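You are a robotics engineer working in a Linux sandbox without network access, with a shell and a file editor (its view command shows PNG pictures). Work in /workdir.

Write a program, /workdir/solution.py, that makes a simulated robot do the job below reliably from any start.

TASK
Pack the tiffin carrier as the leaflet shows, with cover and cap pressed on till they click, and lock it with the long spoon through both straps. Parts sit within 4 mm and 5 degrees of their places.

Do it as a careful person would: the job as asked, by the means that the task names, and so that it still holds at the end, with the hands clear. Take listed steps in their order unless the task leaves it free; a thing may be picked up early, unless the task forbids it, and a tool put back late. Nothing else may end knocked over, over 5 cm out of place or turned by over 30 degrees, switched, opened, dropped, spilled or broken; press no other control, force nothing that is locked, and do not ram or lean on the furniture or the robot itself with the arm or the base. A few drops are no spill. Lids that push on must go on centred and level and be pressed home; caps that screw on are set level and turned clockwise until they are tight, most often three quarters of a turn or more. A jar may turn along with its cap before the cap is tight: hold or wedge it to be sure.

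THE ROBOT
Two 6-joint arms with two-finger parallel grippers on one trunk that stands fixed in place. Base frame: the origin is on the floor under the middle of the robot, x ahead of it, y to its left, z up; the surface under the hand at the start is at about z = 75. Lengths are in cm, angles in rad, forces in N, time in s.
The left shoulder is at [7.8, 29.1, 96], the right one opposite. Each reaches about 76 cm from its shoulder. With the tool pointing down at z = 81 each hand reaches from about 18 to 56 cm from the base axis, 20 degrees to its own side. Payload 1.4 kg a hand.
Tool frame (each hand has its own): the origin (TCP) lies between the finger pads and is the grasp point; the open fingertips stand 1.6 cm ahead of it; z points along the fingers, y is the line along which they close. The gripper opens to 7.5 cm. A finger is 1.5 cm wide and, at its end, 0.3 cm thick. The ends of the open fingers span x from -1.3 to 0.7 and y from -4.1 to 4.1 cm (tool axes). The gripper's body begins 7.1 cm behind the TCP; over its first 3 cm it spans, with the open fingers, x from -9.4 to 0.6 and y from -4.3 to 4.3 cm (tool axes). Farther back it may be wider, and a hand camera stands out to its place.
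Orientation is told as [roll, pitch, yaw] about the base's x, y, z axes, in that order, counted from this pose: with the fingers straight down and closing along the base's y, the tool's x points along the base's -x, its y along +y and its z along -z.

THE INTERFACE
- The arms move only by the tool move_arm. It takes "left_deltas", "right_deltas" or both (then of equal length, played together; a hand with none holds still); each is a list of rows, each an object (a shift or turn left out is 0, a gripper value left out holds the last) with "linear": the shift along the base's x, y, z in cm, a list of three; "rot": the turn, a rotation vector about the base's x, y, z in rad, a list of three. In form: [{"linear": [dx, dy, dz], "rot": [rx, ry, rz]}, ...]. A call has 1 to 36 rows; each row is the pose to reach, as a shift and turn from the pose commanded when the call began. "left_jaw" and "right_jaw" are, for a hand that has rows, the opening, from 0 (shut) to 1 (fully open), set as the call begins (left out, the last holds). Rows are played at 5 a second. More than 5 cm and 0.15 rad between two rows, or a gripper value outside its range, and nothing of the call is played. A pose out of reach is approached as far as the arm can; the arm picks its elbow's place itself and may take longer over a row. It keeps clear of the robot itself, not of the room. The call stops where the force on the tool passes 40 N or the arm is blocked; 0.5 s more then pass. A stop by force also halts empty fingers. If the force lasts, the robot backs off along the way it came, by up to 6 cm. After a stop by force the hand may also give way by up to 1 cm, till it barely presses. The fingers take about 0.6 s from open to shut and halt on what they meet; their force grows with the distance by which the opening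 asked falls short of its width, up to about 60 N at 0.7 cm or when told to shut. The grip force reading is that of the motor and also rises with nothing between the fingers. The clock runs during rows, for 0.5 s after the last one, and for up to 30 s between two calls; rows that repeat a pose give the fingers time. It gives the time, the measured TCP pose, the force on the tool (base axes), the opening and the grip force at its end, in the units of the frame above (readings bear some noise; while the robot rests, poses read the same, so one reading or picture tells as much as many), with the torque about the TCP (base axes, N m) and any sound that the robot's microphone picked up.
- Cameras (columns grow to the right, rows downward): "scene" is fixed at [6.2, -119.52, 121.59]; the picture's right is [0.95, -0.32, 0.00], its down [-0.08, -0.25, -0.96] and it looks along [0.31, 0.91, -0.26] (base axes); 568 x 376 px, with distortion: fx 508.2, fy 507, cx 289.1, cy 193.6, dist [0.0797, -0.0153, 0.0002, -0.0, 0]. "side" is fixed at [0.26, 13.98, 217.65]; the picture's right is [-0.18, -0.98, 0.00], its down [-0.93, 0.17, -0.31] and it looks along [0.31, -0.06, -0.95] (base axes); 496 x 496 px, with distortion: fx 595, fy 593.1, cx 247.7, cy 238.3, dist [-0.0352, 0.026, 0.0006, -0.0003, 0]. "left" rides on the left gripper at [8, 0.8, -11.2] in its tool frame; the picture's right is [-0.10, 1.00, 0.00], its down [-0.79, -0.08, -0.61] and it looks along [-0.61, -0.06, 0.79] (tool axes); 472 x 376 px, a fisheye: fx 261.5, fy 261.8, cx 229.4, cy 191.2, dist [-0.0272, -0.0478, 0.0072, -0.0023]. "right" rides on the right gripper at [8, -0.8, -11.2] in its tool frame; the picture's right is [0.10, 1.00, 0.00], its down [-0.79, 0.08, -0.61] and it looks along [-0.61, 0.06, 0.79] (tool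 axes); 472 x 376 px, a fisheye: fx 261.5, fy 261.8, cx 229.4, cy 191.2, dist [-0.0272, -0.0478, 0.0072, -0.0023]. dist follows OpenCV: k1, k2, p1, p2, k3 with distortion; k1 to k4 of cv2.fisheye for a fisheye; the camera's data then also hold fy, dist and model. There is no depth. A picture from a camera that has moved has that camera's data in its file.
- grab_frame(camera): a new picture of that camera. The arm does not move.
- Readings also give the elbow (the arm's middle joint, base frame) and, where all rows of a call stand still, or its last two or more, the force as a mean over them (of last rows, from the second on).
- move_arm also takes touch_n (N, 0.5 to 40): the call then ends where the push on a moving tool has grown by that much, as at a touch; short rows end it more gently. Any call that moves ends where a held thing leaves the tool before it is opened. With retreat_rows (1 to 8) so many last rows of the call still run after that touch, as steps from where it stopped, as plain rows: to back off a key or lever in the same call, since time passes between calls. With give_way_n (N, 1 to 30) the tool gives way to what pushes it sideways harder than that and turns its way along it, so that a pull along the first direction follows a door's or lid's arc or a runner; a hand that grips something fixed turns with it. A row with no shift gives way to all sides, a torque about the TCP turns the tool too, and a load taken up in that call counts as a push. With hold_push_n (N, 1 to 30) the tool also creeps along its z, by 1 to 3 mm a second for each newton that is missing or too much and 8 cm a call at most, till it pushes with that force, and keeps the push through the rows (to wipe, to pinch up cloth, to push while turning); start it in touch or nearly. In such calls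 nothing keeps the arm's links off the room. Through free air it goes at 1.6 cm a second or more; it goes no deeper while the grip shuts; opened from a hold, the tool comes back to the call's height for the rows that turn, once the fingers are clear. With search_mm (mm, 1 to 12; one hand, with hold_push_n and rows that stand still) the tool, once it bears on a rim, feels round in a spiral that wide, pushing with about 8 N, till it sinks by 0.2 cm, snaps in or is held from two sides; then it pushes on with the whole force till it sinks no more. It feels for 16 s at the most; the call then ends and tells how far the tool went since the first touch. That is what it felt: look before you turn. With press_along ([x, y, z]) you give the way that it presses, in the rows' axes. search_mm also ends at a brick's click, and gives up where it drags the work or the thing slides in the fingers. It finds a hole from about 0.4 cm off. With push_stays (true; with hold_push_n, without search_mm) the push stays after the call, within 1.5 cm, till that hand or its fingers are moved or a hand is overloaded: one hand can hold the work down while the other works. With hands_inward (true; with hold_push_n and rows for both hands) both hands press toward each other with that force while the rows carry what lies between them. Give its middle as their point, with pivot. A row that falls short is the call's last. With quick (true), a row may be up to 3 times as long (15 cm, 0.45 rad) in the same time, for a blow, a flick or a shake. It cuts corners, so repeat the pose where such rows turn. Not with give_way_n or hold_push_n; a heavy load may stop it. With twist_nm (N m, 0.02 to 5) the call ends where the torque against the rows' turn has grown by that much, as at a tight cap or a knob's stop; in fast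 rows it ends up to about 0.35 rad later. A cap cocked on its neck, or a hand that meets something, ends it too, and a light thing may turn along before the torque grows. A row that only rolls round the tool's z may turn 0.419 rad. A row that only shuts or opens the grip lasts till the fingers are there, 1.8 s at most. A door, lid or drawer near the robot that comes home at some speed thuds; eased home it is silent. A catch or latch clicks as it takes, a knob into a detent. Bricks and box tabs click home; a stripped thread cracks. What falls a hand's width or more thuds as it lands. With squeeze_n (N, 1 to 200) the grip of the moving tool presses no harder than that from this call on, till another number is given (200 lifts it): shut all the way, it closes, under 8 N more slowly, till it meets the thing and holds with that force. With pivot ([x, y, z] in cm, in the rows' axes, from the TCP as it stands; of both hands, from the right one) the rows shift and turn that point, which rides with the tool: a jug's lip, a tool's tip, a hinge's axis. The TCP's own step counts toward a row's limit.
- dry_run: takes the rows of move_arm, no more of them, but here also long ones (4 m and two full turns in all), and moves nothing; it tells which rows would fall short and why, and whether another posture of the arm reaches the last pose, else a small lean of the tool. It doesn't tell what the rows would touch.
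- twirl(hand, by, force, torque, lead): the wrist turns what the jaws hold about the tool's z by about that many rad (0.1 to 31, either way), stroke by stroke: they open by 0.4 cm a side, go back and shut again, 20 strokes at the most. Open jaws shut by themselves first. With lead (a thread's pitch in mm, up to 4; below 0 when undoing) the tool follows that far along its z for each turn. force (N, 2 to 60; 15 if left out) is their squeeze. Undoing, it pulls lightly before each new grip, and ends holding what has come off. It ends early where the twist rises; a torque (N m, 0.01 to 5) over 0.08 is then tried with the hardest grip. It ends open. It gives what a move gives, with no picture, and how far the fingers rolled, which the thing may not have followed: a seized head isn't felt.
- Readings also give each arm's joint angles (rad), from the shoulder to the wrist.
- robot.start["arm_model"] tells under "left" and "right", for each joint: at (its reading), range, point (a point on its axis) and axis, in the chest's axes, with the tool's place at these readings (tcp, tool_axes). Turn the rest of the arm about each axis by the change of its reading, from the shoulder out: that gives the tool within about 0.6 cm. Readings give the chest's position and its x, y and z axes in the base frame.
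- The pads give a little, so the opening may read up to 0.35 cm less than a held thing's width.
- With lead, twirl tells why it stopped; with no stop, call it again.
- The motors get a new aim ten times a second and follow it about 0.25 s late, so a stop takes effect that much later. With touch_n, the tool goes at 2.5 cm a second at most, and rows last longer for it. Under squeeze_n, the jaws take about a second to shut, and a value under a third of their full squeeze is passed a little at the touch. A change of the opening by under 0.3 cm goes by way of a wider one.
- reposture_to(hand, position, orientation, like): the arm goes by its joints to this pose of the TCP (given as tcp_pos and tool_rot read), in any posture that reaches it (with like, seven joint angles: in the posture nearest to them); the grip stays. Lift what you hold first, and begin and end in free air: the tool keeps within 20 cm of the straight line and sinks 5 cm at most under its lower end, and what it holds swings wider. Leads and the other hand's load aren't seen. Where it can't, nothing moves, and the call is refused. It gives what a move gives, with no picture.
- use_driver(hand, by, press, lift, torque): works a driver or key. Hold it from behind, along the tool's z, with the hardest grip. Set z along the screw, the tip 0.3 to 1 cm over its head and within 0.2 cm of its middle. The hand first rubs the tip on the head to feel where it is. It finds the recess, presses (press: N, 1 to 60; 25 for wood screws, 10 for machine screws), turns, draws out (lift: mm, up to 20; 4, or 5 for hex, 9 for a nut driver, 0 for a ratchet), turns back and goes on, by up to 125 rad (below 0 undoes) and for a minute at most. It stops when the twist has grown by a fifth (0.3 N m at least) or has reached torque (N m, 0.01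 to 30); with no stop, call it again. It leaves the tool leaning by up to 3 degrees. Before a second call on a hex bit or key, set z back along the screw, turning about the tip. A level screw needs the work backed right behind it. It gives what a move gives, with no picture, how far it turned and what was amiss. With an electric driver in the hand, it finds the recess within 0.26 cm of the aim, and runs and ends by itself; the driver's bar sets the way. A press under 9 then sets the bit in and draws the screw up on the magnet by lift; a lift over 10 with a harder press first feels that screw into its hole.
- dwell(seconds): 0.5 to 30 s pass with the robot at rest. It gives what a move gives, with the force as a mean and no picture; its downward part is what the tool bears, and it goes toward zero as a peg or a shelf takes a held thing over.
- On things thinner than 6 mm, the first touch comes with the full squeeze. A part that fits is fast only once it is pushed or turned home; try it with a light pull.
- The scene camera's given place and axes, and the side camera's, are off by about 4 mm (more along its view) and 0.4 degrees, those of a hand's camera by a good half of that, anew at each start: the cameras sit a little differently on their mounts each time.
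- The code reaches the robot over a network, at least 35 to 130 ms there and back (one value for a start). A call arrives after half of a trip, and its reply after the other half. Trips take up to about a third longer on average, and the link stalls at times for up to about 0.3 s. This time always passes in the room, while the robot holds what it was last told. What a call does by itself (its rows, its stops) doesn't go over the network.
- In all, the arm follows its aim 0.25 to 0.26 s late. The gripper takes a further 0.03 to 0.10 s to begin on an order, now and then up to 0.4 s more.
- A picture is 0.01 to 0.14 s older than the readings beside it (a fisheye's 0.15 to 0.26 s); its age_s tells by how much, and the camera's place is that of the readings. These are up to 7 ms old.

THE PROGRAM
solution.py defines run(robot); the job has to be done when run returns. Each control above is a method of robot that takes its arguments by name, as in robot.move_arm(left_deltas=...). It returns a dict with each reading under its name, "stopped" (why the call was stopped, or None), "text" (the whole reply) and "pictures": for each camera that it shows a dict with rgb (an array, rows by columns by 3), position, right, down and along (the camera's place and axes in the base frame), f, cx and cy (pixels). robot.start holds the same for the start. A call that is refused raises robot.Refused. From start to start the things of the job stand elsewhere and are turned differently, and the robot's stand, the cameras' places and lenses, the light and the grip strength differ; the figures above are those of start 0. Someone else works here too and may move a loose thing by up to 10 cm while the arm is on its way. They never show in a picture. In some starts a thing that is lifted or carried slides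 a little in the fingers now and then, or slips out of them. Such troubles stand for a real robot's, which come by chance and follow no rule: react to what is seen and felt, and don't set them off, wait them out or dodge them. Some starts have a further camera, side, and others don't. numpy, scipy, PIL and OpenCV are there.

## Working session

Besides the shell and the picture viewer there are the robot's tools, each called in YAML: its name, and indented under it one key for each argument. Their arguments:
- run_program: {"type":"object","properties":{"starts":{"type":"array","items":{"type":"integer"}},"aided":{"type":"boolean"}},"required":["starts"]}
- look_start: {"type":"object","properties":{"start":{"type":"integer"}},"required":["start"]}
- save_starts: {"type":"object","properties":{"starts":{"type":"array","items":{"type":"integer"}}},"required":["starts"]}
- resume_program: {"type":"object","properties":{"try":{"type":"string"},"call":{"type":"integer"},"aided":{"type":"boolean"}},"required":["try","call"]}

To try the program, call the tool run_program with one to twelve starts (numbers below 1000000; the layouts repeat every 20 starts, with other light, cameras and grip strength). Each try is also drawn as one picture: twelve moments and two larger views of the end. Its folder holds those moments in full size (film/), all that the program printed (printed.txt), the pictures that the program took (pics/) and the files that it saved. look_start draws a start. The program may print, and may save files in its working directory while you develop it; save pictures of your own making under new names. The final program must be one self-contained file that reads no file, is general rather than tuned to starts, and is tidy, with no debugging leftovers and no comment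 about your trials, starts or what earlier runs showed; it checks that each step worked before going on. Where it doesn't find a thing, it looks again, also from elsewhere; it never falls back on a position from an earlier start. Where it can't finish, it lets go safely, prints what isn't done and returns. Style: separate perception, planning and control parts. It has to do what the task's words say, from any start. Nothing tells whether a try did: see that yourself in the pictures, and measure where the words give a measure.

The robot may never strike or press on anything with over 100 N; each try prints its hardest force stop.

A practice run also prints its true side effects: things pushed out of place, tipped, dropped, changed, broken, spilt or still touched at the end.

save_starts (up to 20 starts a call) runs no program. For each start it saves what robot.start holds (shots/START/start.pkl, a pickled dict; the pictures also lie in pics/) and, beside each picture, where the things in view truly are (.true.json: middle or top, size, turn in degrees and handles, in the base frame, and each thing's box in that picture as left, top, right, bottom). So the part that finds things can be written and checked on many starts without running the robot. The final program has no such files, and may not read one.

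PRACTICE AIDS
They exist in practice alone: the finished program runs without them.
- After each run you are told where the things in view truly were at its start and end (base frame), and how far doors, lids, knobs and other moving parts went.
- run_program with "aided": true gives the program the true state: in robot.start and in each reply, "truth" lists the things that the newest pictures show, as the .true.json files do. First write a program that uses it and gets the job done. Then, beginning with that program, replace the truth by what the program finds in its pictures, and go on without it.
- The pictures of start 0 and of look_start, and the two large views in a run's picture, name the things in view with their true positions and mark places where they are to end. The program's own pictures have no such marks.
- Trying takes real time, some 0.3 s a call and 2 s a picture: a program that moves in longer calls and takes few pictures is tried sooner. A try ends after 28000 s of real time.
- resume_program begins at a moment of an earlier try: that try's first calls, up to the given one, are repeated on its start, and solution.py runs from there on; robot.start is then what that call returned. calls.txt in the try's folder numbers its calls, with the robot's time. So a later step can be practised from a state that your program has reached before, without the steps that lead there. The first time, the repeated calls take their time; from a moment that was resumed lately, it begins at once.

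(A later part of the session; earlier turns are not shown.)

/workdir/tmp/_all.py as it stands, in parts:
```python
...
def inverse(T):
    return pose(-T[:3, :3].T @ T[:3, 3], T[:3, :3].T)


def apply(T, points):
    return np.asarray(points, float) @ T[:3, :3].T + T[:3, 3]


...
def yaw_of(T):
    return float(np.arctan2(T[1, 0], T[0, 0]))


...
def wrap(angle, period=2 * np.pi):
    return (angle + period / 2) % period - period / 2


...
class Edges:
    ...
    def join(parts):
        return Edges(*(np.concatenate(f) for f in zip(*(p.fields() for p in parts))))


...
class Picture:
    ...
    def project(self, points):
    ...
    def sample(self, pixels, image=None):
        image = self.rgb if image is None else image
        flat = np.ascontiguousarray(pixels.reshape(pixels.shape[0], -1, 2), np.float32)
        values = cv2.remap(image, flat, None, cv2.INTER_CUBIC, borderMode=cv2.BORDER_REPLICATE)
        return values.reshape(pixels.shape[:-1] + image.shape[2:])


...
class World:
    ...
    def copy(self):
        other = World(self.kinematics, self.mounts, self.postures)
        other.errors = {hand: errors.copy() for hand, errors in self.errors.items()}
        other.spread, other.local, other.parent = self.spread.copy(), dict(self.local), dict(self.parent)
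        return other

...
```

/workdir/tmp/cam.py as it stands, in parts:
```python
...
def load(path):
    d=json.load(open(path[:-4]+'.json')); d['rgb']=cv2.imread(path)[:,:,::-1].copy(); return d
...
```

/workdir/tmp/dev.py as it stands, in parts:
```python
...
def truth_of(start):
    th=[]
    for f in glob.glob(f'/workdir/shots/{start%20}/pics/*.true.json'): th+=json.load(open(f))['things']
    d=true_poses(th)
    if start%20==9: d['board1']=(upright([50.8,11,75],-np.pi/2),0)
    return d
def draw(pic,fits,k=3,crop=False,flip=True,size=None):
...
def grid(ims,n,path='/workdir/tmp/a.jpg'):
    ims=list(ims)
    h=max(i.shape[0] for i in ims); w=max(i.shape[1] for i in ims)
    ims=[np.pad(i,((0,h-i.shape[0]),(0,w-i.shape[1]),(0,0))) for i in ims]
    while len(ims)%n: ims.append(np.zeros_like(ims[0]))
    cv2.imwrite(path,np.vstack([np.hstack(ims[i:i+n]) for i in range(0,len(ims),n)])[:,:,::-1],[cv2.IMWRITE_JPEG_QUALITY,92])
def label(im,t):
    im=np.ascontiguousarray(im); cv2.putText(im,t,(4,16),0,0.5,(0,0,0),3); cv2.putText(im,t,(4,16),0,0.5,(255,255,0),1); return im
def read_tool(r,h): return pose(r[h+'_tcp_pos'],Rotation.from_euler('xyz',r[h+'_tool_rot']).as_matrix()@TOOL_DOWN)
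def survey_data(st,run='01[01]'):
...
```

```bash
cd /workdir && cat src/f_world.py src/k_arm.py tmp/dev.py
```

```text
# ======================================================================================
# Perception 3: one Kalman filter for the arms' hidden errors and the poses of all things.
# ======================================================================================

TABLE, BOARD = 75.0, 0.8
HANDS = ('left', 'right')
SHAPES = all_shapes()


def spread_of(shift, rise, tilt, yaw):
    return np.diag(np.square([shift, shift, rise, tilt, tilt, yaw]))


class Posture:
    """What an arm reads at one moment, and the side from which each joint came."""

    def __init__(self, joints, side, opening, load=0.0):
        self.joints, self.side, self.opening, self.load = np.array(joints), np.array(side), opening, load


class View:
    """A hand camera's picture with the postures of both arms."""

    def __init__(self, picture, postures):
        self.picture, self.hand, self.postures = picture, picture.camera, postures


class World:
    """Poses are kept in the axes of a parent: the room (None), a hand or another thing."""
    OFFSET, SAG, PLAY, DRIFT, MOUNT = (slice(6 * i, 6 * i + 6) for i in range(5))
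    ERRORS = np.array([[0, 0, 0, 0, 0, 0], [0, 1.5, 1.5, 10, 10, 0], [-3, -1.3, -0.7, -0.3, -1.1, -1.7],
                       [0, 0, 0, 0, 0, 0], [0, 0, 0, -4, 1, 0]]).ravel() * 1e-3
    DOUBTS = np.array([[28, 28, 28, 28, 28, 28], [0, 1.2, 1.5, 6, 6, 6], [0.8, 0.8, 0.8, 0.8, 0.8, 0.8],
                       [1, 1.2, 1.5, 1.8, 1.8, 1.8], [250, 250, 250, 5, 5, 5]]).ravel() * 1e-3
    FLOOR = spread_of(0.025, 0.04, 0.005, 0.004)

    def __init__(self, kinematics, mounts, postures):
        self.kinematics, self.mounts, self.postures = kinematics, mounts, dict(postures)
        self.errors = {hand: self.ERRORS.copy() for hand in HANDS}
        self.index = {hand: slice(30 * i, 30 * i + 30) for i, hand in enumerate(HANDS)}
        self.index.update({name: slice(60 + 6 * i, 66 + 6 * i) for i, name in enumerate(SHAPES)})
        self.spread = np.diag(np.concatenate([self.DOUBTS, self.DOUBTS, np.zeros(6 * len(SHAPES))]) ** 2)
        self.local, self.parent = {}, {}

    def copy(self):
        other = World(self.kinematics, self.mounts, self.postures)
        other.errors = {hand: errors.copy() for hand, errors in self.errors.items()}
        other.spread, other.local, other.parent = self.spread.copy(), dict(self.local), dict(self.parent)
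        return other

    def assume(self, postures):
        """The arms are now in these postures; the unexplained part of their errors fades with the way gone."""
        for hand, posture in postures.items():
            way = np.linalg.norm(posture.joints - self.postures[hand].joints)
            kept = np.exp(-way / 0.4 - (0.08 if way > 1e-4 else 0))
            drift = np.arange(len(self.spread))[self.index[hand]][self.DRIFT]
            self.errors[hand][self.DRIFT] *= kept
            self.spread[drift] *= kept
            self.spread[:, drift] *= kept
            self.spread[drift, drift] += (1 - kept ** 2) * self.DOUBTS[self.DRIFT] ** 2
            self.postures[hand] = posture

    def _causes(self, hand, posture):
        torques = self.kinematics[hand].weight_torques(posture.joints, posture.load)
        return np.hstack([np.eye(6), np.diag(torques), np.diag(posture.side), np.eye(6)])

    def joint_error(self, hand, posture=None):
        return self._causes(hand, posture or self.postures[hand]) @ self.errors[hand][:24]

    def true_joints(self, hand):
        return self.postures[hand].joints + self.joint_error(hand)

    def mount(self, hand):
        return twisted(self.mounts[hand], self.errors[hand][self.MOUNT])

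    def pose(self, name):
        """The pose in the room of a thing or a hand."""
        if name is None:
            return np.eye(4)
        if name in HANDS:
            return self.kinematics[name].tool(self.true_joints(name))
        return self.pose(self.parent[name]) @ self.local[name]

    def camera(self, hand):
        return self.pose(hand) @ self.mount(hand)

    def _slope(self, name):
        """How the twist of a pose follows from the filter's unknowns."""
        if name in self.local:
            slope = adjoint(inverse(self.local[name])) @ self._slope(self.parent[name])
            slope[:, self.index[name]] += np.eye(6)
            return slope
        slope = np.zeros((6, len(self.spread)))
        if name is not None:
            jacobian = self.kinematics[name].jacobian(self.true_joints(name))
            slope[:, self.index[name]][:, :24] = jacobian @ self._causes(name, self.postures[name])
        return slope

    def _between(self, base, name):
        relative = inverse(self.pose(base)) @ self.pose(name)
        return relative, self._slope(name) - adjoint(inverse(relative)) @ self._slope(base)

    def between(self, base, name):
        """A thing's pose in the axes of another, with its covariance."""
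        relative, slope = self._between(base, name)
        return relative, slope @ self.spread @ slope.T

    def _from_camera(self, hand, name):
        relative, slope = self._between(hand, name)
        relative = inverse(self.mount(hand)) @ relative
        slope[:, self.index[hand]][:, self.MOUNT] -= adjoint(inverse(relative))
        return relative, slope

    def put(self, name, local, spread, parent=None):
        """Starts a thing afresh."""
        index = self.index[name]
        self.spread[index] = self.spread[:, index] = 0
        self.spread[index, index] = spread
        self.local[name], self.parent[name] = local, parent

    def forget(self, name):
        for child in self.children(name):
            self.attach(child, None)
        del self.local[name], self.parent[name]

    def children(self, name):
        return [child for child, parent in self.parent.items() if parent == name]

    def attach(self, name, parent):
        """From now on the thing rides with this parent."""
        relative, slope = self._between(parent, name)
        change = np.eye(len(self.spread))
        change[self.index[name]] = slope
        self.spread = change @ self.spread @ change.T
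        self.local[name], self.parent[name] = relative, parent

    def loosen(self, name, spread, about_pose=None):
        """The thing may have moved, by a twist of its own pose or of another pose in its axes."""
        lever = np.eye(6) if about_pose is None else adjoint(about_pose)
        self.spread[self.index[name], self.index[name]] += lever @ spread @ lever.T

    def _correct(self, slope, pull, shrink):
        cross = self.spread @ slope.T
        step = cross @ pull
        self.spread -= cross @ shrink @ cross.T
        self.spread = (self.spread + self.spread.T) / 2
        for hand in HANDS:
            self.errors[hand] += step[self.index[hand]]
        for name in self.local:
            self.local[name] = twisted(self.local[name], step[self.index[name]])

    def tell(self, base, name, relative, doubts):
        """Takes in that a thing has this pose in the axes of another, each twist component within its doubt."""
        expected, slope = self._between(base, name)
        shrink = np.linalg.inv(slope @ self.spread @ slope.T + np.diag(np.square(doubts)))
        self._correct(slope, shrink @ twist_between(expected, relative), shrink)

    def hider(self, hand, but=None):
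        """Tells which points, in the camera's axes, lie behind a gripper or a thing."""
        camera = self.camera(hand)
        blockers = [(Shape([], hand_solids(self.postures[h].opening)), self.pose(h)) for h in HANDS]
        blockers += [(SHAPES[name], self.pose(name)) for name in self.local if name != but and name not in BOARDS]

        def hidden(points):
            behind = np.zeros(len(points), bool)
            for shape, place in blockers:
                seen_from = inverse(place) @ camera
                behind |= shape.hides(apply(seen_from, points), seen_from[:3, 3])
            return behind
        return hidden

    def fit(self, view, name):
        """Fits a thing where the filter expects it; None if too little of it would be in sight."""
        expected, slope = self._from_camera(view.hand, name)
        margin = -250 if name in BOARDS else -70
        if expected[2, 3] < 0 or not view.picture.holds(view.picture.project(expected[:3, 3]), margin):
            return None
        spread = slope @ self.spread @ slope.T + self.FLOOR
        fit = fit_shape(view.picture, SHAPES[name], expected, spread, self.hider(view.hand, name))
        if fit is None or fit.count < 20:
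            return None
        off = twist_between(expected, fit.relative)
        fit.surprise = float(off @ np.linalg.solve(spread, off))
        return fit

    def accept(self, view, name, fit):
        expected, slope = self._from_camera(view.hand, name)
        spread = slope @ self.spread @ slope.T + self.FLOOR
        information = fit.information / max(1.0, fit.surprise / 12)
        pull = np.linalg.solve(spread, twist_between(expected, fit.relative))
        shrink = np.linalg.solve(np.eye(6) + information @ spread, information)
        full = np.linalg.solve(np.eye(6) + fit.information @ spread, fit.information)
        measured = np.linalg.lstsq(full, pull, rcond=1e-7)[0]
        self._correct(slope, shrink @ measured if fit.surprise > 12 else pull, shrink)


# ======================================================================================
# Control 1: an arm that follows joint paths in spite of its friction.
# ======================================================================================

class Friction:
    """A moving joint stops short of its command by a load's share plus a drag against its way."""
    SCATTER = np.array([2.0, 2.8, 3.2, 3.0, 3.0, 2.5]) * 1e-3

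    def __init__(self):
        self.terms = np.array([[0, 0, 0, 0, 0, 0], [5, 13, 11, 8.5, 7, 7.5]]).T * 1e-3
        self.spread = np.tile(np.diag([3e-3, 2.5e-3]) ** 2, (6, 1, 1))

    def lag(self, side):
        return self.terms[:, 0] + side * self.terms[:, 1]

    def doubt(self, load, drag=0.0):
        self.spread[:, 0, 0] += np.square(load)
        self.spread[:, 1, 1] += np.square(drag)

    def learn(self, lag, side, moved):
        for j in np.flatnonzero(moved):
            row = np.array([1.0, side[j]])
            variance = row @ self.spread[j] @ row + self.SCATTER[j] ** 2
            gain = self.spread[j] @ row / variance
            self.terms[j] += gain * np.clip(lag[j] - row @ self.terms[j], -3 * np.sqrt(variance), 3 * np.sqrt(variance))
            self.spread[j] -= np.outer(gain, row @ self.spread[j])


class Arm:
    MOST_ROWS, FULL_OPENING, STILL = 36, 7.5, 0.002
    LOAD_SAG = np.array([1, 9, 7, 4, 4, 1]) * 1e-3

    def __init__(self, robot, hand):
        self.robot, self.hand = robot, hand
        self.kinematics = Kinematics(robot.start, hand)
        self.friction = Friction()
        self.side = np.zeros(6)
        self.read(robot.start)
        self.command = self.joints.copy()

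    def read(self, reply):
        value = lambda name: reply[self.hand + '_' + name]
        axes = Rotation.from_euler('xyz', value('tool_rot')).as_matrix() @ TOOL_DOWN
        self.joints = self.kinematics.solve(pose(value('tcp_pos'), axes))
        self.opening, self.force = float(value('opening')), np.array(value('force'), float)

    def send(self, commands, opening=None, **options):
        """Plays joint commands, one a row; returns the reply."""
        start = self.kinematics.tool(self.command)
        rows = [{'linear': (T[:3, 3] - start[:3, 3]).tolist(), 'rot': turn_of(T[:3, :3] @ start[:3, :3].T).tolist()}
                for T in self.kinematics.tool(np.array(commands))]
        options[self.hand + '_deltas'] = rows
        if opening is not None:
            options[self.hand + '_jaw'] = float(np.clip(opening / self.FULL_OPENING, 0, 1))
        reply = self.robot.move_arm(**options)
        self.read(reply)
        self.command = np.array(commands[-1])
        if reply.get('stopped'):
            self.command = self.joints + self.friction.lag(0)
            self.friction.doubt(self.LOAD_SAG + 0.006)
        return reply

    def follow(self, path, free=True, **options):
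        """Leads each joint by its lag, so that the readings follow the path. In free air the lags are learnt."""
        before, farthest = self.joints, self.joints.copy()
        command, commands, run = self.command.copy(), [], np.zeros(6)
        for joints in path:
            step = joints - farthest
            moving = (np.abs(step) > self.STILL) | ((step * self.side > 0) & (run > 0))
            run = np.where(moving, np.where(step * self.side > 0, run, 0) + np.abs(step), run)
            self.side = np.where(moving, np.sign(step), self.side)
            farthest = np.where(moving, joints, farthest)
            command = np.where(moving, joints + self.friction.lag(self.side), command)
            commands.append(command)
        commands.append(command)
        for first in range(0, len(commands), self.MOST_ROWS):
            reply = self.send(commands[first:first + self.MOST_ROWS], **options)
            if reply.get('stopped'):
                return reply
        travel = min(1.0, float(np.linalg.norm(self.joints - before)))
        self.friction.doubt(2.5e-3 * np.sqrt(travel) + 2e-4, 1e-3 * np.sqrt(travel))
        if free:
            self.friction.learn(self.command - self.joints, self.side, run > 0.007)
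        return reply

    def grip(self, opening, rows=3, **options):
        return self.send([self.command] * rows, opening, **options)
import sys,glob,pickle,json,time,os
_src=''.join(open(f).read() for f in sorted(glob.glob('/workdir/src/*.py')))
open('/workdir/tmp/_all.py','w').write(_src)
exec(compile(_src,'/workdir/tmp/_all.py','exec'))
np.set_printoptions(precision=2,suppress=True,linewidth=170)
NAMES={'carrier frame':'frame','dal tin':'dal','rice tin':'rice','bread tin':'bread','carrier lid':'lid','dal cover':'cover','pot cap':'cap','pickle pot':'pot','locking spoon':'spoon','first tiffin board':'board1','second tiffin board':'board2'}
def true_poses(things):
    out={}
    for t in things:
        n=NAMES.get(t['name'])
        if n is None: continue
        c=np.array(t['centre'],float)
        if n.startswith('board'): c[2]=75
        elif n=='spoon': c[2]=76.95
        else: c[2]-=t['size'][2]/2
        out[n]=(upright(c,np.radians(t['yaw'])),t.get('tilt',0))
    return out
def truth_of(start):
    th=[]
    for f in glob.glob(f'/workdir/shots/{start%20}/pics/*.true.json'): th+=json.load(open(f))['things']
    d=true_poses(th)
    if start%20==9: d['board1']=(upright([50.8,11,75],-np.pi/2),0)
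    return d
def draw(pic,fits,k=3,crop=False,flip=True,size=None):
    im=cv2.resize(np.clip(pic.raw*1.15,0,255).astype(np.uint8),None,fx=k,fy=k,interpolation=cv2.INTER_CUBIC); A=[]
    for f in fits:
        if f is None: continue
        px=pic.project(apply(f.relative,f.scan.edges.points)); A.append(px)
        for p,h in zip(px,f.hits):
            cv2.circle(im,tuple(int(v) for v in np.rint(((p+.5)*k-.5)*8)),8 if k<5 else 10,(0,255,0) if h>0.5 else (255,0,0),-1,cv2.LINE_AA,3)
    if crop and A:
        A=np.vstack(A); c=(A.min(0)+A.max(0))/2; h=(A.max(0)-A.min(0)).max()/2+8
        lo=np.maximum(((c-h)*k).astype(int),0); hi=((c+h)*k).astype(int); im=im[lo[1]:hi[1],lo[0]:hi[0]]
    if size: s=size/max(im.shape[:2]); im=cv2.resize(im,None,fx=s,fy=s,interpolation=cv2.INTER_AREA)
    return im[::-1,::-1].copy() if flip and pic.fisheye else im
def grid(ims,n,path='/workdir/tmp/a.jpg'):
    ims=list(ims)
    h=max(i.shape[0] for i in ims); w=max(i.shape[1] for i in ims)
    ims=[np.pad(i,((0,h-i.shape[0]),(0,w-i.shape[1]),(0,0))) for i in ims]
    while len(ims)%n: ims.append(np.zeros_like(ims[0]))
    cv2.imwrite(path,np.vstack([np.hstack(ims[i:i+n]) for i in range(0,len(ims),n)])[:,:,::-1],[cv2.IMWRITE_JPEG_QUALITY,92])
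def label(im,t):
    im=np.ascontiguousarray(im); cv2.putText(im,t,(4,16),0,0.5,(0,0,0),3); cv2.putText(im,t,(4,16),0,0.5,(255,255,0),1); return im
def read_tool(r,h): return pose(r[h+'_tcp_pos'],Rotation.from_euler('xyz',r[h+'_tool_rot']).as_matrix()@TOOL_DOWN)
def survey_data(st,run='01[01]'):
    S,log=pickle.load(open(glob.glob(f'/workdir/runs/{run}_start{st}/log.pkl')[0],'rb'))
    K={h:Kinematics(S,h) for h in HANDS}
    mounts={h:inverse(read_tool(S,h))@Picture(h,S['pictures'][h]).given for h in HANDS}
    views=[]
    for h,p,q,side,op,oq in log:
        pic=Picture(h,p); o='left' if h=='right' else 'right'
        qq=K[h].solve(pic.given@inverse(mounts[h]))
        v=View(pic,{h:Posture(qq,side,op),o:Posture(oq,np.zeros(6),7.5)}); v.q=q; views.append(v)
    return World(K,mounts,views[0].postures),views
```

View /workdir/start0/pics/000_side.png

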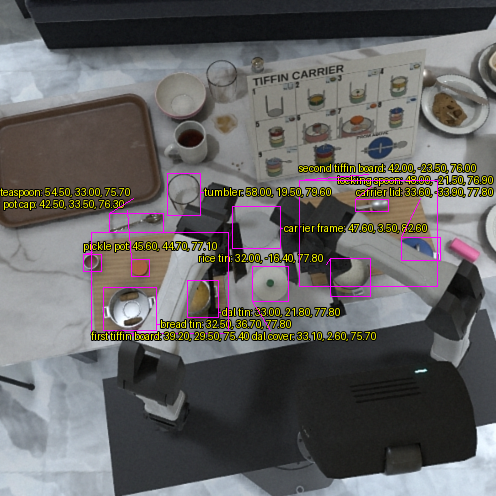

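```bash
cd /workdir && cat solution.py tmp/c1.py tmp/c2.py tmp/c3.py; ls runs/012_start31 runs/006_start3 runs/006_start3/pics | head -60; cat shots/0/pics/000_side.true.json | python3 -c "
import json,sys
d=json.load(sys.stdin)
for t in d['things']: print(t)
"
```

```text
import sys; sys.path.insert(0,'/workdir/tmp')
from dev import *
def run(robot):
    arms={h:Arm(robot,h) for h in ('left','right')}; log=[]
    def go(h,q):
        a=arms[h]
        n=int(np.abs(q-a.joints).max()/0.05)+3; u=np.arange(1,n+1)/n; u=u*u*(3-2*u)
        r=a.follow(a.joints+u[:,None]*(q-a.joints))
        if r['stopped']: print(r['stopped'])
    def look(h):
        a=arms[h]; p=robot.grab_frame(camera=h)['pictures'][h]
        log.append((h,p,a.joints.copy(),a.side.copy(),a.opening,arms['left' if h=='right' else 'right'].joints.copy()))
    park={h:arms[h].kinematics.solve(pose((24,s*46,103),tool_axes(s*.2,.12))) for h,s in (('left',1),('right',-1))}
    rng=np.random.default_rng(3); yc=robot.start['pictures']['side']['position'][1]*0
    go('right',park['right'])
    for h,s in (('left',1),('right',-1)):
        K=arms[h].kinematics; Q=[]
        while len(Q)<22:
            T=pose((rng.uniform(26,44),s*rng.uniform(-8,36),rng.uniform(97,103)),tool_axes(rng.uniform(-2.2,2.2),rng.uniform(-.15,.6),rng.uniform(-.35,.35)))
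            q=K.solve(T); cam=apply(T,(8,0,-11.2)); d=T[:3,:3]@(-.25,0,.97); hit=cam+d*(cam[2]-76)/-d[2]
            if K.room(q)>0.08 and 30<hit[0]<52 and -40<hit[1]<32 and abs(q[5])<1.9 and cam[0]>16: Q.append(q)
        Q.sort(key=lambda q:q[5])
        for q in Q: go(h,q); look(h)
        go(h,park[h])
    pickle.dump(({k:v for k,v in robot.start.items()},log),open('log.pkl','wb'))
from dev import *
out={}; res=[]
for st in range(20,40):
    W,views=survey_data(st); tr=truth_of(st)
    if st==20:
        print(W.mounts['left'],np.array([(v.q-v.postures[v.hand].joints)*1e3 for v in views]).std(0), '%.6f'%views[0].picture.given[0,3])
    for n,(T,tilt) in tr.items(): W.put(n,T,spread_of(.06,.06,.003,.01) if not tilt else spread_of(.2,.3,.2,.05))
    t=time.time()
    for rep in range(2):
      for n in ['lid','rice','dal','bread','board1','board2','cap','cover','pot','spoon','frame']:
        for v in sorted(views,key=lambda v:np.linalg.norm(v.picture.given[:3,3]-tr[n][0][:3,3])):
            W.assume(v.postures); f=W.fit(v,n)
            if f is None: continue
            if rep: res.append((n,f.share(),f.surprise,f.count))
            if f.share()>0.55 and f.count>30: W.accept(v,n,f)
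    print(st,'%.1f s'%(time.time()-t),W.errors['left'][:6]*1e3,W.errors['left'][24:27],W.errors['right'][:6]*1e3,W.errors['right'][24:27])
    out[st]=(W.errors,W.local)
pickle.dump(out,open('cal.pkl','wb'))
for n in SHAPES:
    a=np.array([r[1:] for r in res if r[0]==n]); print(n,len(a),np.percentile(a[:,0],[2,10,50,90]),np.percentile(a[:,1],[50,90,98]))
from dev import *
import t3
for st in (31,27,24):
    W,views=survey_data(st,'012'); tr=truth_of(st); D=[]
    if st==27: del tr['frame']
    for v in views:
        h=v.hand; pic=v.picture; po=v.postures[h]; K=W.kinematics[h]; tool=K.tool(po.joints); A=adjoint(inverse(W.mounts[h]))
        P=A@np.diag([.6,.6,.6,.05,.05,.05])**2@A.T
        C,P,out=t3.locate(pic,tool,tr,pic.given,P)
        if len(out)<3: continue
        D.append(dict(h=h,q=po.joints,side=po.side,J=K.jacobian(po.joints),A=A,chain=K.chain(po.joints),e=twist_between(pic.given,C),tau=K.weight_torques(po.joints,0),
          fits={n:(f.relative,f.information,f.share(),f.count) for n,f in out.items()},given=pic.given,C=C,tool=tool))
        if st==31 and h=='right':
            tt=C@inverse(W.mounts[h]); print(po.joints,'tool',twist_between(tool,tt)*[10,10,10,1e3,1e3,1e3],'world',(tt-tool)[:3,3]*10,len(out))
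    pickle.dump(D,open(f'D{st}.pkl','wb'))
from dev import *
from t4 import solve
np.set_printoptions(precision=1)
F=dict(off=(lambda d:d['A']@d['J'],[.03]*6), cam=(lambda d:np.eye(6),[.15]*3+[.004]*3),
 tau=(lambda d:d['A']@d['J']*d['tau'],[.003,.003,.003,.015,.015,.015]), side=(lambda d:d['A']@d['J']*d['side'],[.002]*6),
 toolp=(lambda d:d['A'][:,:3],[1]*3), toolr=(lambda d:d['A'][:,3:],[.04]*3),
 basep=(lambda d:adjoint(inverse(d['given']))[:,:3],[1]*3), baser=(lambda d:adjoint(inverse(d['given'])@pose((6,0,96)))[:,3:],[.02]*3),
 gain=(lambda d:d['A']@d['J']*(d['q']-[0,.4,1.2,1.3,0,0]),[.02]*6))
if __name__=='__main__':
 for st in (31,27,24):
  A=pickle.load(open(f'D{st}.pkl','rb'))
  for h in HANDS:
    D=[d for d in A if d['h']==h]; print(st,h,len(D))
    for m in sys.argv[1:]:
        ks=m.split(','); ft=lambda d:np.hstack([F[k][0](d) for k in ks]); pr=sum((F[k][1] for k in ks),[])
        x,sd,c,nu,ob=solve(st,h,D,ft,pr,(0.05,0.002)); i=0; s=''
        for k in ks:
            n=len(F[k][1]); sc=np.where(np.array(F[k][1])>.1,10,1e3); s+=' %s%s'%(k,x[i:i+n]*sc) if m==sys.argv[-1] else ''; i+=n
        print('  ',m,int(c),'nu',nu.std(0)*[10,10,10,1e3,1e3,1e3],s)
runs/006_start3:
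calls.txt
film
film.png
log.pkl
pics
printed.txt
solution.py

runs/006_start3/pics:
000_left.json
000_left.png
000_right.json
000_right.png
000_scene.json
000_scene.png
000_side.json
000_side.png
005_right.json
005_right.png
007_right.json
007_right.png
010_right.json
010_right.png
013_right.json
013_right.png
017_right.json
017_right.png
019_right.json
019_right.png
021_right.json
021_right.png
025_right.json
025_right.png
028_right.json
028_right.png
030_right.json
030_right.png
033_right.json
033_right.png
035_right.json
035_right.png
036_right.json
036_right.png

runs/012_start31:
calls.txt
film
film.png
log.pkl
pics
printed.txt
solution.py
{'name': 'carrier frame', 'centre': [47.6, 3.5, 82.6], 'size': [11.6, 10.0, 15.2], 'yaw': -116.0, 'tilt': 0, 'foot_top_z': [75.0, 90.2], 'box': [232, 206, 280, 248]}
{'name': 'dal tin', 'centre': [33.0, 21.8, 77.8], 'size': [12.4, 9.6, 4.0], 'yaw': -93.0, 'tilt': 0, 'foot_top_z': [75.8, 79.8], 'box': [187, 280, 218, 317]}
{'name': 'rice tin', 'centre': [32.0, -16.4, 77.8], 'size': [12.4, 9.6, 4.0], 'yaw': -171.0, 'tilt': 0, 'foot_top_z': [75.8, 79.8], 'box': [330, 258, 370, 296]}
{'name': 'bread tin', 'centre': [32.5, 36.7, 77.8], 'size': [12.4, 9.6, 4.0], 'yaw': 92.0, 'tilt': 0, 'foot_top_z': [75.8, 79.8], 'box': [103, 287, 156, 330]}
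{'name': 'pickle pot', 'centre': [45.6, 44.7, 77.1], 'size': [3.6, 3.6, 2.6], 'yaw': 26.0, 'tilt': 0, 'foot_top_z': [75.8, 78.4], 'box': [83, 254, 101, 271]}
{'name': 'carrier lid', 'centre': [33.6, -33.9, 77.8], 'size': [12.4, 9.6, 3.9], 'yaw': 73.0, 'tilt': 0, 'foot_top_z': [75.8, 79.7], 'box': [401, 237, 440, 260]}
{'name': 'locking spoon', 'centre': [48.0, -21.5, 76.9], 'size': [17.9, 3.0, 0.7], 'yaw': -90.0, 'tilt': 0, 'foot_top_z': [76.6, 77.3], 'box': [355, 199, 388, 211]}
{'name': 'dal cover', 'centre': [33.1, 2.6, 75.7], 'size': [8.9, 8.9, 1.4], 'yaw': 23.0, 'tilt': 0, 'foot_top_z': [75.0, 76.4], 'box': [252, 266, 288, 301]}
{'name': 'pot cap', 'centre': [42.5, 33.5, 76.3], 'size': [4.2, 4.2, 1.0], 'yaw': -20.0, 'tilt': 0, 'foot_top_z': [75.8, 76.8], 'box': [131, 259, 149, 276]}
{'name': 'first tiffin board', 'centre': [39.2, 29.5, 75.4], 'size': [32.0, 23.0, 0.8], 'yaw': -93.0, 'tilt': 0, 'foot_top_z': [75.0, 75.8], 'box': [91, 232, 228, 333]}
{'name': 'second tiffin board', 'centre': [42.0, -23.5, 76.0], 'size': [32.0, 23.0, 2.0], 'yaw': -90.0, 'tilt': 0, 'foot_top_z': [75.0, 77.0], 'box': [299, 180, 437, 286]}
{'name': 'tumbler', 'centre': [58.0, 19.5, 79.6], 'size': [8.0, 7.8, 9.2], 'yaw': -90.0, 'tilt': 0, 'foot_top_z': [75.0, 84.2], 'box': [167, 173, 200, 215]}
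{'name': 'teaspoon', 'centre': [54.5, 33.0, 75.7], 'size': [14.0, 2.9, 1.4], 'yaw': -84.0, 'tilt': 0, 'foot_top_z': [75.0, 76.4], 'handles': [[54.3, 34.9, 75.7]], 'box': [109, 213, 163, 232]}
```

```bash
cd /workdir/tmp && export OMP_NUM_THREADS=1 OPENBLAS_NUM_THREADS=1 && cat > v4.py <<'E'
from dev import *
W,views=survey_data(int(sys.argv[1]))
grid([label(draw(v.picture,[],k=1),'%s %d'%(v.hand,i)) for i,v in enumerate(views)],4)
E
python3 v4.py 23
```

```text
(no output)
```

View /workdir/tmp/a.jpg

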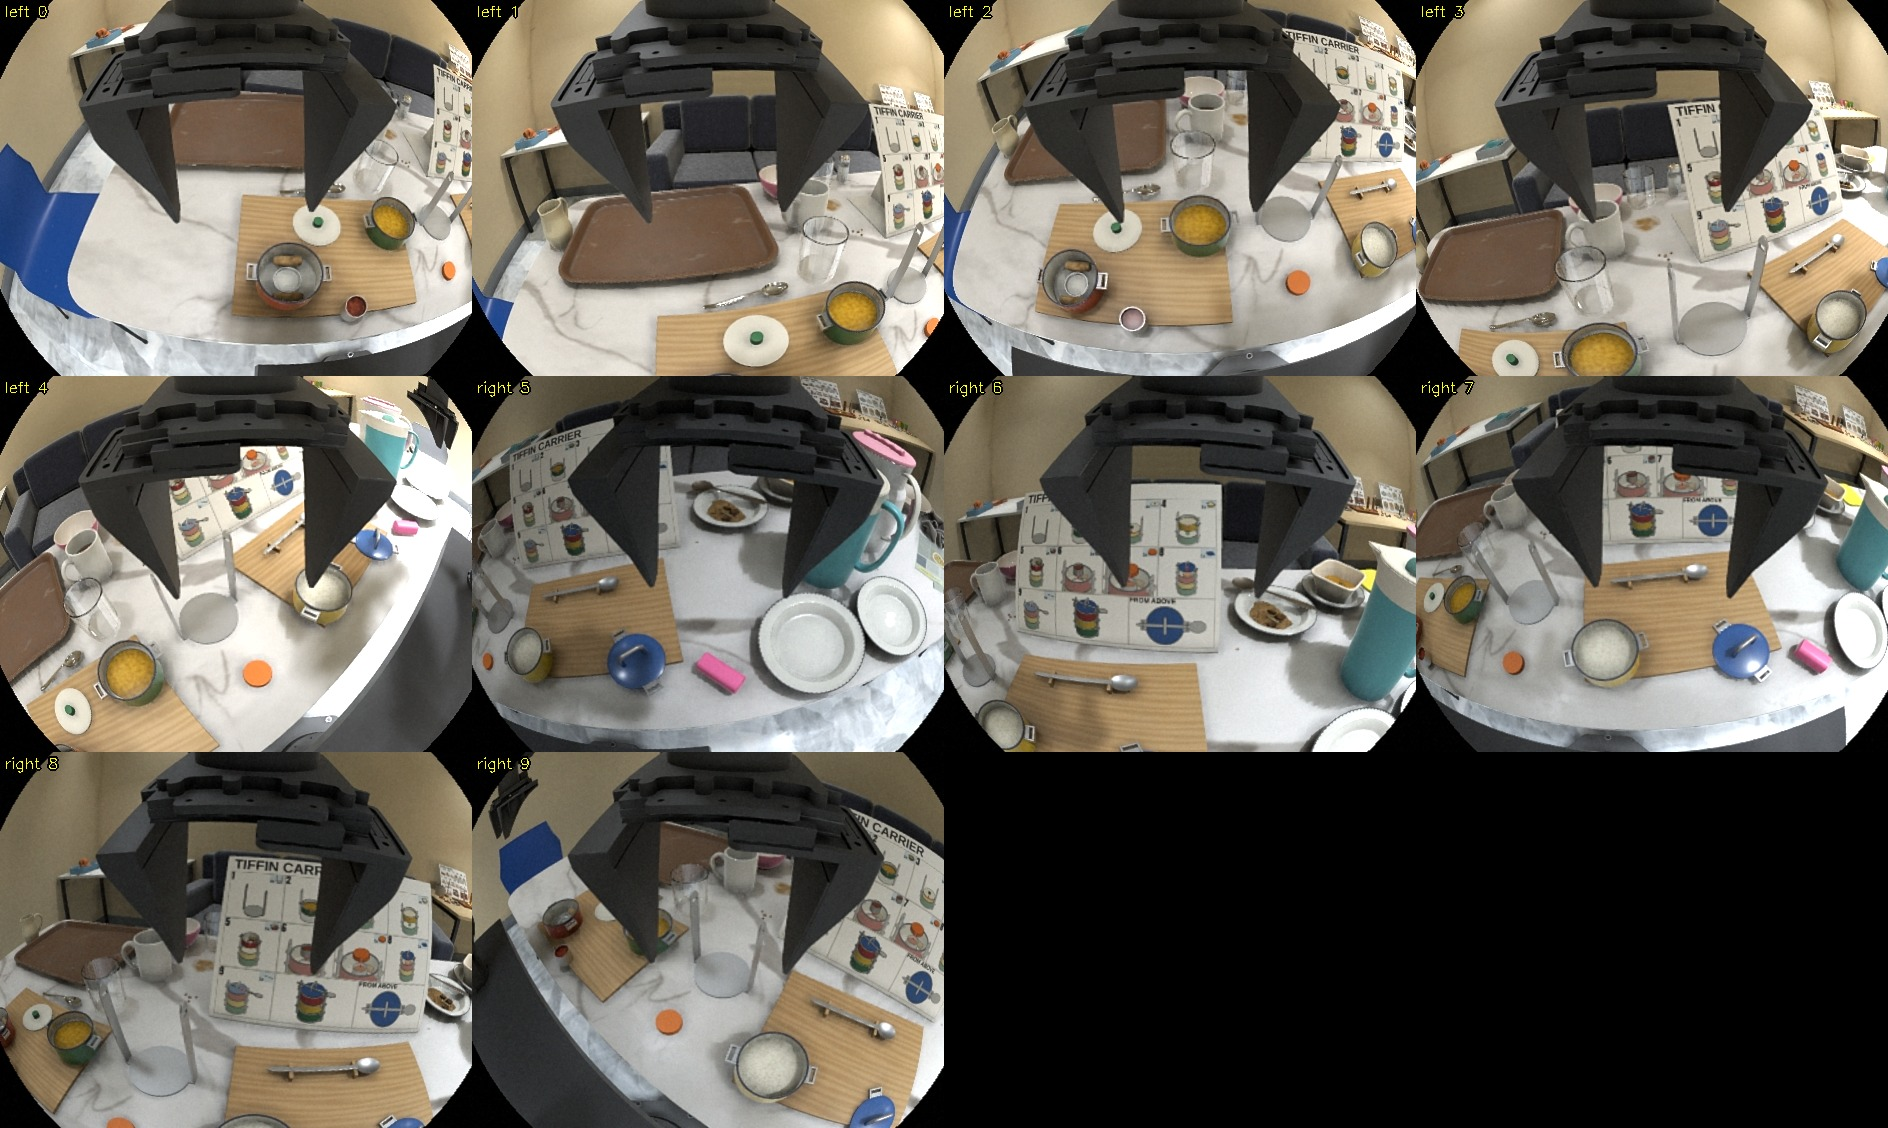

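```bash
cd /workdir/tmp && export OMP_NUM_THREADS=1 OPENBLAS_NUM_THREADS=1 && python3 - <<'E'
from dev import *
for st in range(20):
    t=truth_of(st)
    print('%2d'%st,' '.join('%s(%.0f,%.0f%s)%s'%(n[:2]+n[5:],*t[n][0][:2,3],',%.0f'%np.degrees(wrap(yaw_of(t[n][0]),np.pi)) if n in('frame','board1','board2') else '','*' if t[n][1] else '') for n in ['board1','board2','frame','dal','cover','rice','bread','pot','cap','lid','spoon'] if n in t))
E
python3 - <<'E'
import pickle
S=pickle.load(open('/workdir/shots/0/start.pkl','rb'))
print(S['arm_model']['left'])
E
```

```text
 0 bo1(39,30,87) bo2(42,-24,-90) fr(48,4,64) da(33,22) co(33,3) ri(32,-16) br(32,37) po(46,45) ca(42,34) li(34,-34) sp(48,-22)
 1 bo1(46,21,-90) bo2(47,-33,-87) fr(44,-6,14) da(40,13) co(52,12) ri(36,-23) br(38,31) po(51,28) ca(50,38)* li(39,-42) sp(53,-31)
 2 bo1(45,32,-89) bo2(49,-24,-85) fr(54,4,-32) da(42,23) co(40,5) ri(40,-11) br(40,48) po(58,52) ca(46,35) li(46,-34) sp(55,-21)
 3 bo1(36,31,-90) bo2(40,-24,-84) fr(42,3,-89) da(40,19) co(41,33) ri(31,-13) br(30,39) po(25,29) ca(29,4) li(31,-34) sp(46,-21)
 4 bo1(41,21,-90) bo2(43,-34,85) fr(42,-7,35) da(33,25) co(47,12) ri(34,-24) br(40,44) po(53,36)* ca(38,8) li(35,-44) sp(49,-33)
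 5 bo1(44,26,88) bo2(50,-28,-81) fr(57,0,71) da(39,18) co(51,17) ri(40,-1) br(36,36) po(49,43)* ca(58,46) li(42,-38) sp(56,-25)
 6 bo1(36,26,-90) bo2(39,-30,86) fr(46,-4,-75) da(38,14) co(32,0) ri(30,-18) br(41,44)* po(25,45) ca(24,30)* li(29,-38) sp(45,-28)
 7 bo1(41,11,-90) bo2(44,-43,87) fr(50,-14,49) da(33,2) co(33,-16) ri(41,-29) br(32,28)* po(51,34) ca(46,14) li(35,-52) sp(50,-41)
 8 bo1(45,13,-88) bo2(47,-44,-90) fr(55,-16,68) da(40,5) co(52,5) ri(37,-24)* br(40,27) po(49,14) ca(42,16) li(41,-47) sp(53,-42)
 9 bo1(51,11,-90) bo2(56,-42,-90) fr(52,-13,12) da(45,3) co(57,2) ri(48,-28) br(48,22) po(58,31) ca(38,14)* li(52,-53) sp(62,-40)
10 bo1(51,12,-90) bo2(52,-45,88) fr(45,-17,35) da(43,0) co(57,3) ri(43,-35) br(43,23) po(63,30) ca(55,20) li(41,-52) sp(58,-43)
11 bo1(35,30,-89) bo2(39,-24,88) fr(49,1,-84) da(26,8) co(42,16) ri(28,-14) br(26,43) po(31,24) ca(44,48)* li(33,-31) sp(45,-22)
12 bo1(45,26,86) bo2(52,-28,-89) fr(58,1,-79) da(42,-1) co(41,18) ri(44,-18) br(36,36) po(49,38) ca(58,39)* li(42,-36) sp(58,-25)
13 bo1(41,21,-90) bo2(44,-34,-89) fr(35,-4,-38) da(33,14) co(47,12) ri(34,-22) br(32,37) po(44,38)* ca(47,24) li(34,-42) sp(50,-32)
14 bo1(40,14,-90) bo2(44,-43,89) fr(51,-16,-41) da(30,8) co(46,6) ri(34,-23)* br(31,32)* po(42,28) ca(36,-10) li(34,-51) sp(50,-41)
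15 bo1(44,16,-89) bo2(49,-38,-89) fr(54,-10,-42) da(36,7) co(51,8) ri(34,-13) br(36,24) po(53,32) ca(49,19) li(38,-50) sp(55,-35)
16 bo1(49,20,-89) bo2(52,-34,-90) fr(43,-7,71) da(39,10) co(56,12) ri(43,-28) br(43,28) po(44,40) ca(55,41) li(46,-45) sp(58,-32)
17 bo1(46,31,-90) bo2(50,-23,88) fr(52,3,-89) da(36,24) co(52,17) ri(44,-13) br(39,46) po(50,30) ca(35,4) li(41,-30) sp(56,-21)
18 bo1(40,18,89) bo2(42,-39,85) fr(50,-12,88) da(34,13) co(33,-12) ri(38,-27) br(33,30) po(42,-3) ca(48,27) li(36,-47) sp(49,-38)
19 bo1(36,31,-90) bo2(40,-23,89) fr(48,7,-12) da(28,26) co(42,22) ri(28,-13)* br(27,44) po(30,12) ca(42,47) li(34,-34) sp(46,-21)
{'at': [0.47037, 0.16633, 0.0, 1.48161, 1.49976, 1.56818, 0.4681], 'range': [[-2.58309, 3.01942], [-1.53589, 2.05949], [0.0, 0.0], [0.03491, 3.05433], [-1.53589, 1.53589], [0.03491, 3.10669], [-2.05949, 2.05949]], 'point': [[6.0, 30.0, -4.09], [7.78, 29.09, 0.0], [7.78, 29.09, 0.0], [11.68, 27.11, 26.04], [33.86, 15.83, 30.13], [37.35, 14.06, 22.71], [33.8, 15.85, 19.2]], 'axis': [[0.0, 0.0, -1.0], [0.4532, 0.8914, 0.0], [0.0, 0.0, 0.0], [0.4532, 0.8914, 0.0], [0.4532, 0.8914, 0.0], [0.8914, -0.4532, -0.0061], [0.0066, -0.0005, 1.0]], 'slides': [False, False, False, False, False, False, False], 'tcp': [29.32, 15.87, 6.13], 'tool_axes': [[-1.0, 0.0022, 0.0066], [0.0022, 1.0, 0.0004], [-0.0066, 0.0005, -1.0]]}
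```

```bash
cd /workdir/tmp && export OMP_NUM_THREADS=1 OPENBLAS_NUM_THREADS=1 && python3 - <<'E'
from dev import *
L=pickle.load(open('/workdir/runs/006_start3/log.pkl','rb'))
print(type(L),len(L))
for e in (L if isinstance(L,list) else L.items()):
    print([type(x).__name__ if not isinstance(x,str) else x for x in e])
E
sed -n 1,60p /workdir/runs/006_start3/solution.py
```

```text
<class 'list'> 13
['f', 'list', 'right', 'dict', 'dict']
['f', 'list', 'right', 'dict', 'dict']
['f', 'list', 'right', 'dict', 'dict']
['f', 'list', 'right', 'dict', 'dict']
['f', 'list', 'right', 'dict', 'dict']
['f', 'list', 'right', 'dict', 'dict']
['f', 'list', 'right', 'dict', 'dict']
['g', 'list', 'right', 'dict', 'dict']
['g', 'list', 'right', 'dict', 'dict']
['g', 'list', 'right', 'dict', 'dict']
['g', 'list', 'right', 'dict', 'dict']
['g', 'list', 'right', 'dict', 'dict']
['g', 'list', 'right', 'dict', 'dict']
import sys; sys.path.insert(0,'/workdir/tmp')
from base import *
def run(robot):
    A=Arm(robot,'right'); L=Arm(robot,'left')
    log=[]
    def look(H,name,t,d,R):
        g=H.look(t,d,R); log.append((name,t,H.hand,g['pictures'][H.hand],{k:v for k,v in H.last.items() if k!='pictures'}))
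    def snap(H,name,t):
        g=robot.grab_frame(camera=H.hand); log.append((name,t,H.hand,g['pictures'][H.hand],{k:v for k,v in H.last.items() if k!='pictures'}))
    L.go([28,38,100])
    A.go([36,-14,102],rpy(0,-0.8,0.8))
    look(A,'f',[42.2,-2.5,89],10,rpy(0,-1.3,1.45))
    look(A,'f',[42.2,-2.5,89],7,rpy(0,-1.35,1.45))
    look(A,'f',[42.2,-2.5,89],7,rpy(0,-1.35,0.8))
    A.go(A.p+[-4,0,3])
    look(A,'f',[42.2,-2.5,89],7,rpy(0,-1.35,0.05))
    A.go(A.p+[0,0,3])
    look(A,'f',[42.2,3,83],25,rpy(0,-0.55,0.4))
    look(A,'f',[42.2,3,83],25,rpy(0,-0.55,1.0))
    look(A,'f',[42.2,3,83],25,rpy(0,-0.7,1.5))
    # gripper views
    A.go([33,-12,102],rpy(0,-1.35,1.5))
    for y,jaw in ((0,1),(0,0),(-0.8,0),(-1.57,0),(-1.57,1),(1.57,0)):
        L.go([30,12,96],rpy(0,0,y),jaw=jaw,hold=4)
        snap(A,'g',[30,12,103]); log[-1][4].update(L.last)
    pickle.dump(log,open('log.pkl','wb'))
```

```bash
cd /workdir/tmp && export OMP_NUM_THREADS=1 OPENBLAS_NUM_THREADS=1 && cat > g1.py <<'E'
from dev import *
L=pickle.load(open('/workdir/runs/006_start3/log.pkl','rb'))
ims=[]
for i,plane,off in ((10,'xz',0),(11,'xz',0),(12,'xz',0),(7,'yz',0),(8,'yz',0)):
    _,t,h,p,r=L[i]; pic=Picture(h,p); T=read_tool(r,'left'); rel=inverse(pic.given)@T
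    k=22; us=np.arange(-13*k,13*k)/k; vs=np.arange(-26*k,4*k)/k; U,V=np.meshgrid(us,vs)
    P=np.stack([U,0*U+off,V],-1) if plane=='xz' else np.stack([0*U+off,U,V],-1)
    im=np.clip(pic.sample(pic.project(apply(rel,P)),pic.raw)/255,0,1)**0.6*255; im=im.astype(np.uint8).copy()
    for u in range(-12,13,2): cv2.line(im,((u+13)*k,0),((u+13)*k,im.shape[0]),(255,0,0) if u==0 else (255,255,0) if u%4==0 else (120,120,0),1) if u%4==0 else None
    for v in range(-24,5,4): cv2.line(im,(0,(v+26)*k),(im.shape[1],(v+26)*k),(255,0,0) if v==0 else (255,255,0),1)
    ims.append(label(im,'%d %s eye %s op %.1f'%(i,plane,inverse(rel)[:3,3].round(0),r['left_opening'])))
grid(ims,3)
E
python3 g1.py
```

```text
(no output)
```

View /workdir/tmp/a.jpg

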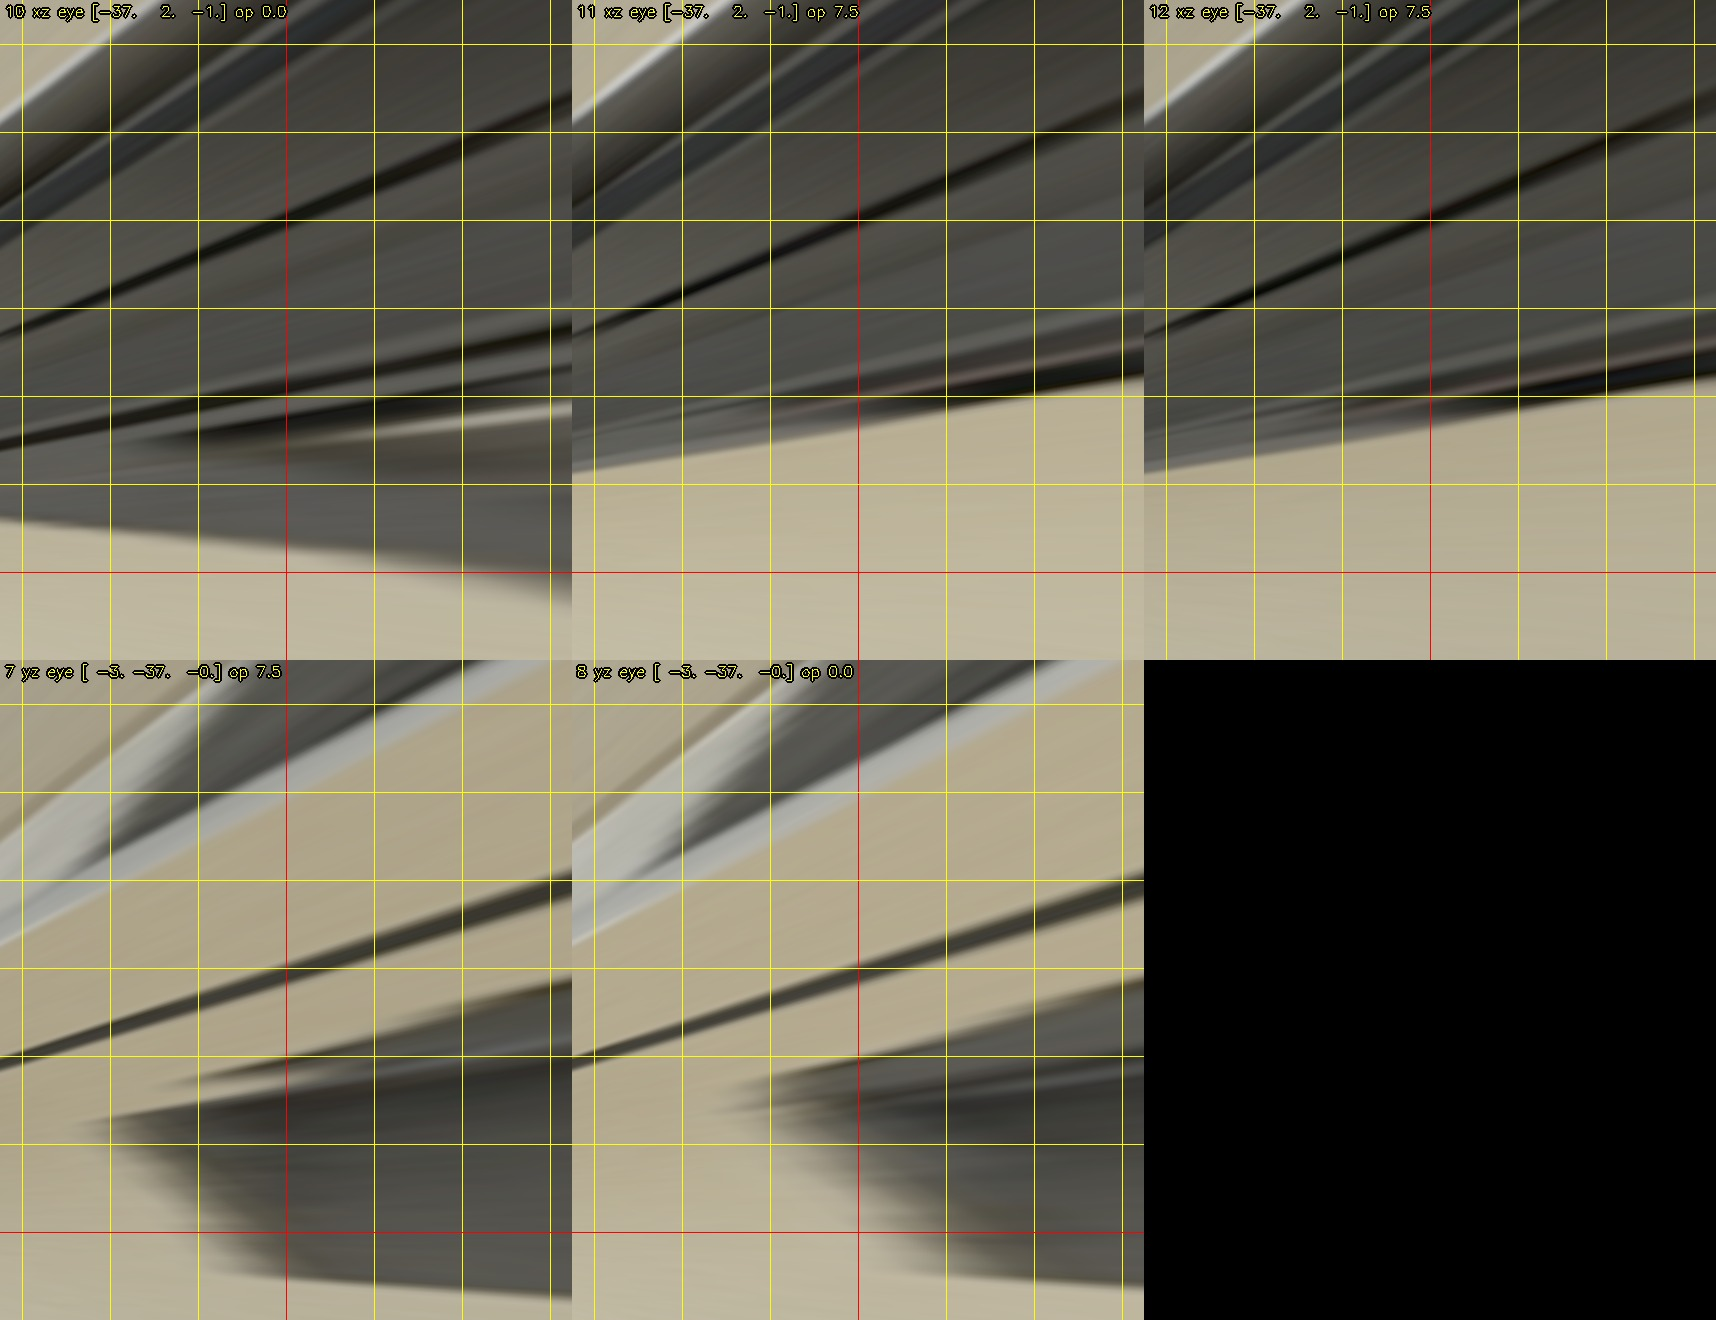

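```bash
cd /workdir/tmp && export OMP_NUM_THREADS=1 OPENBLAS_NUM_THREADS=1 && sed -i "s/((10,'xz',0),(11,'xz',0),(12,'xz',0),(7,'yz',0),(8,'yz',0))/((10,'yz',-7),(11,'yz',-7),(8,'xz',-1))/" g1.py && python3 g1.py
```

```text
(no output)
```

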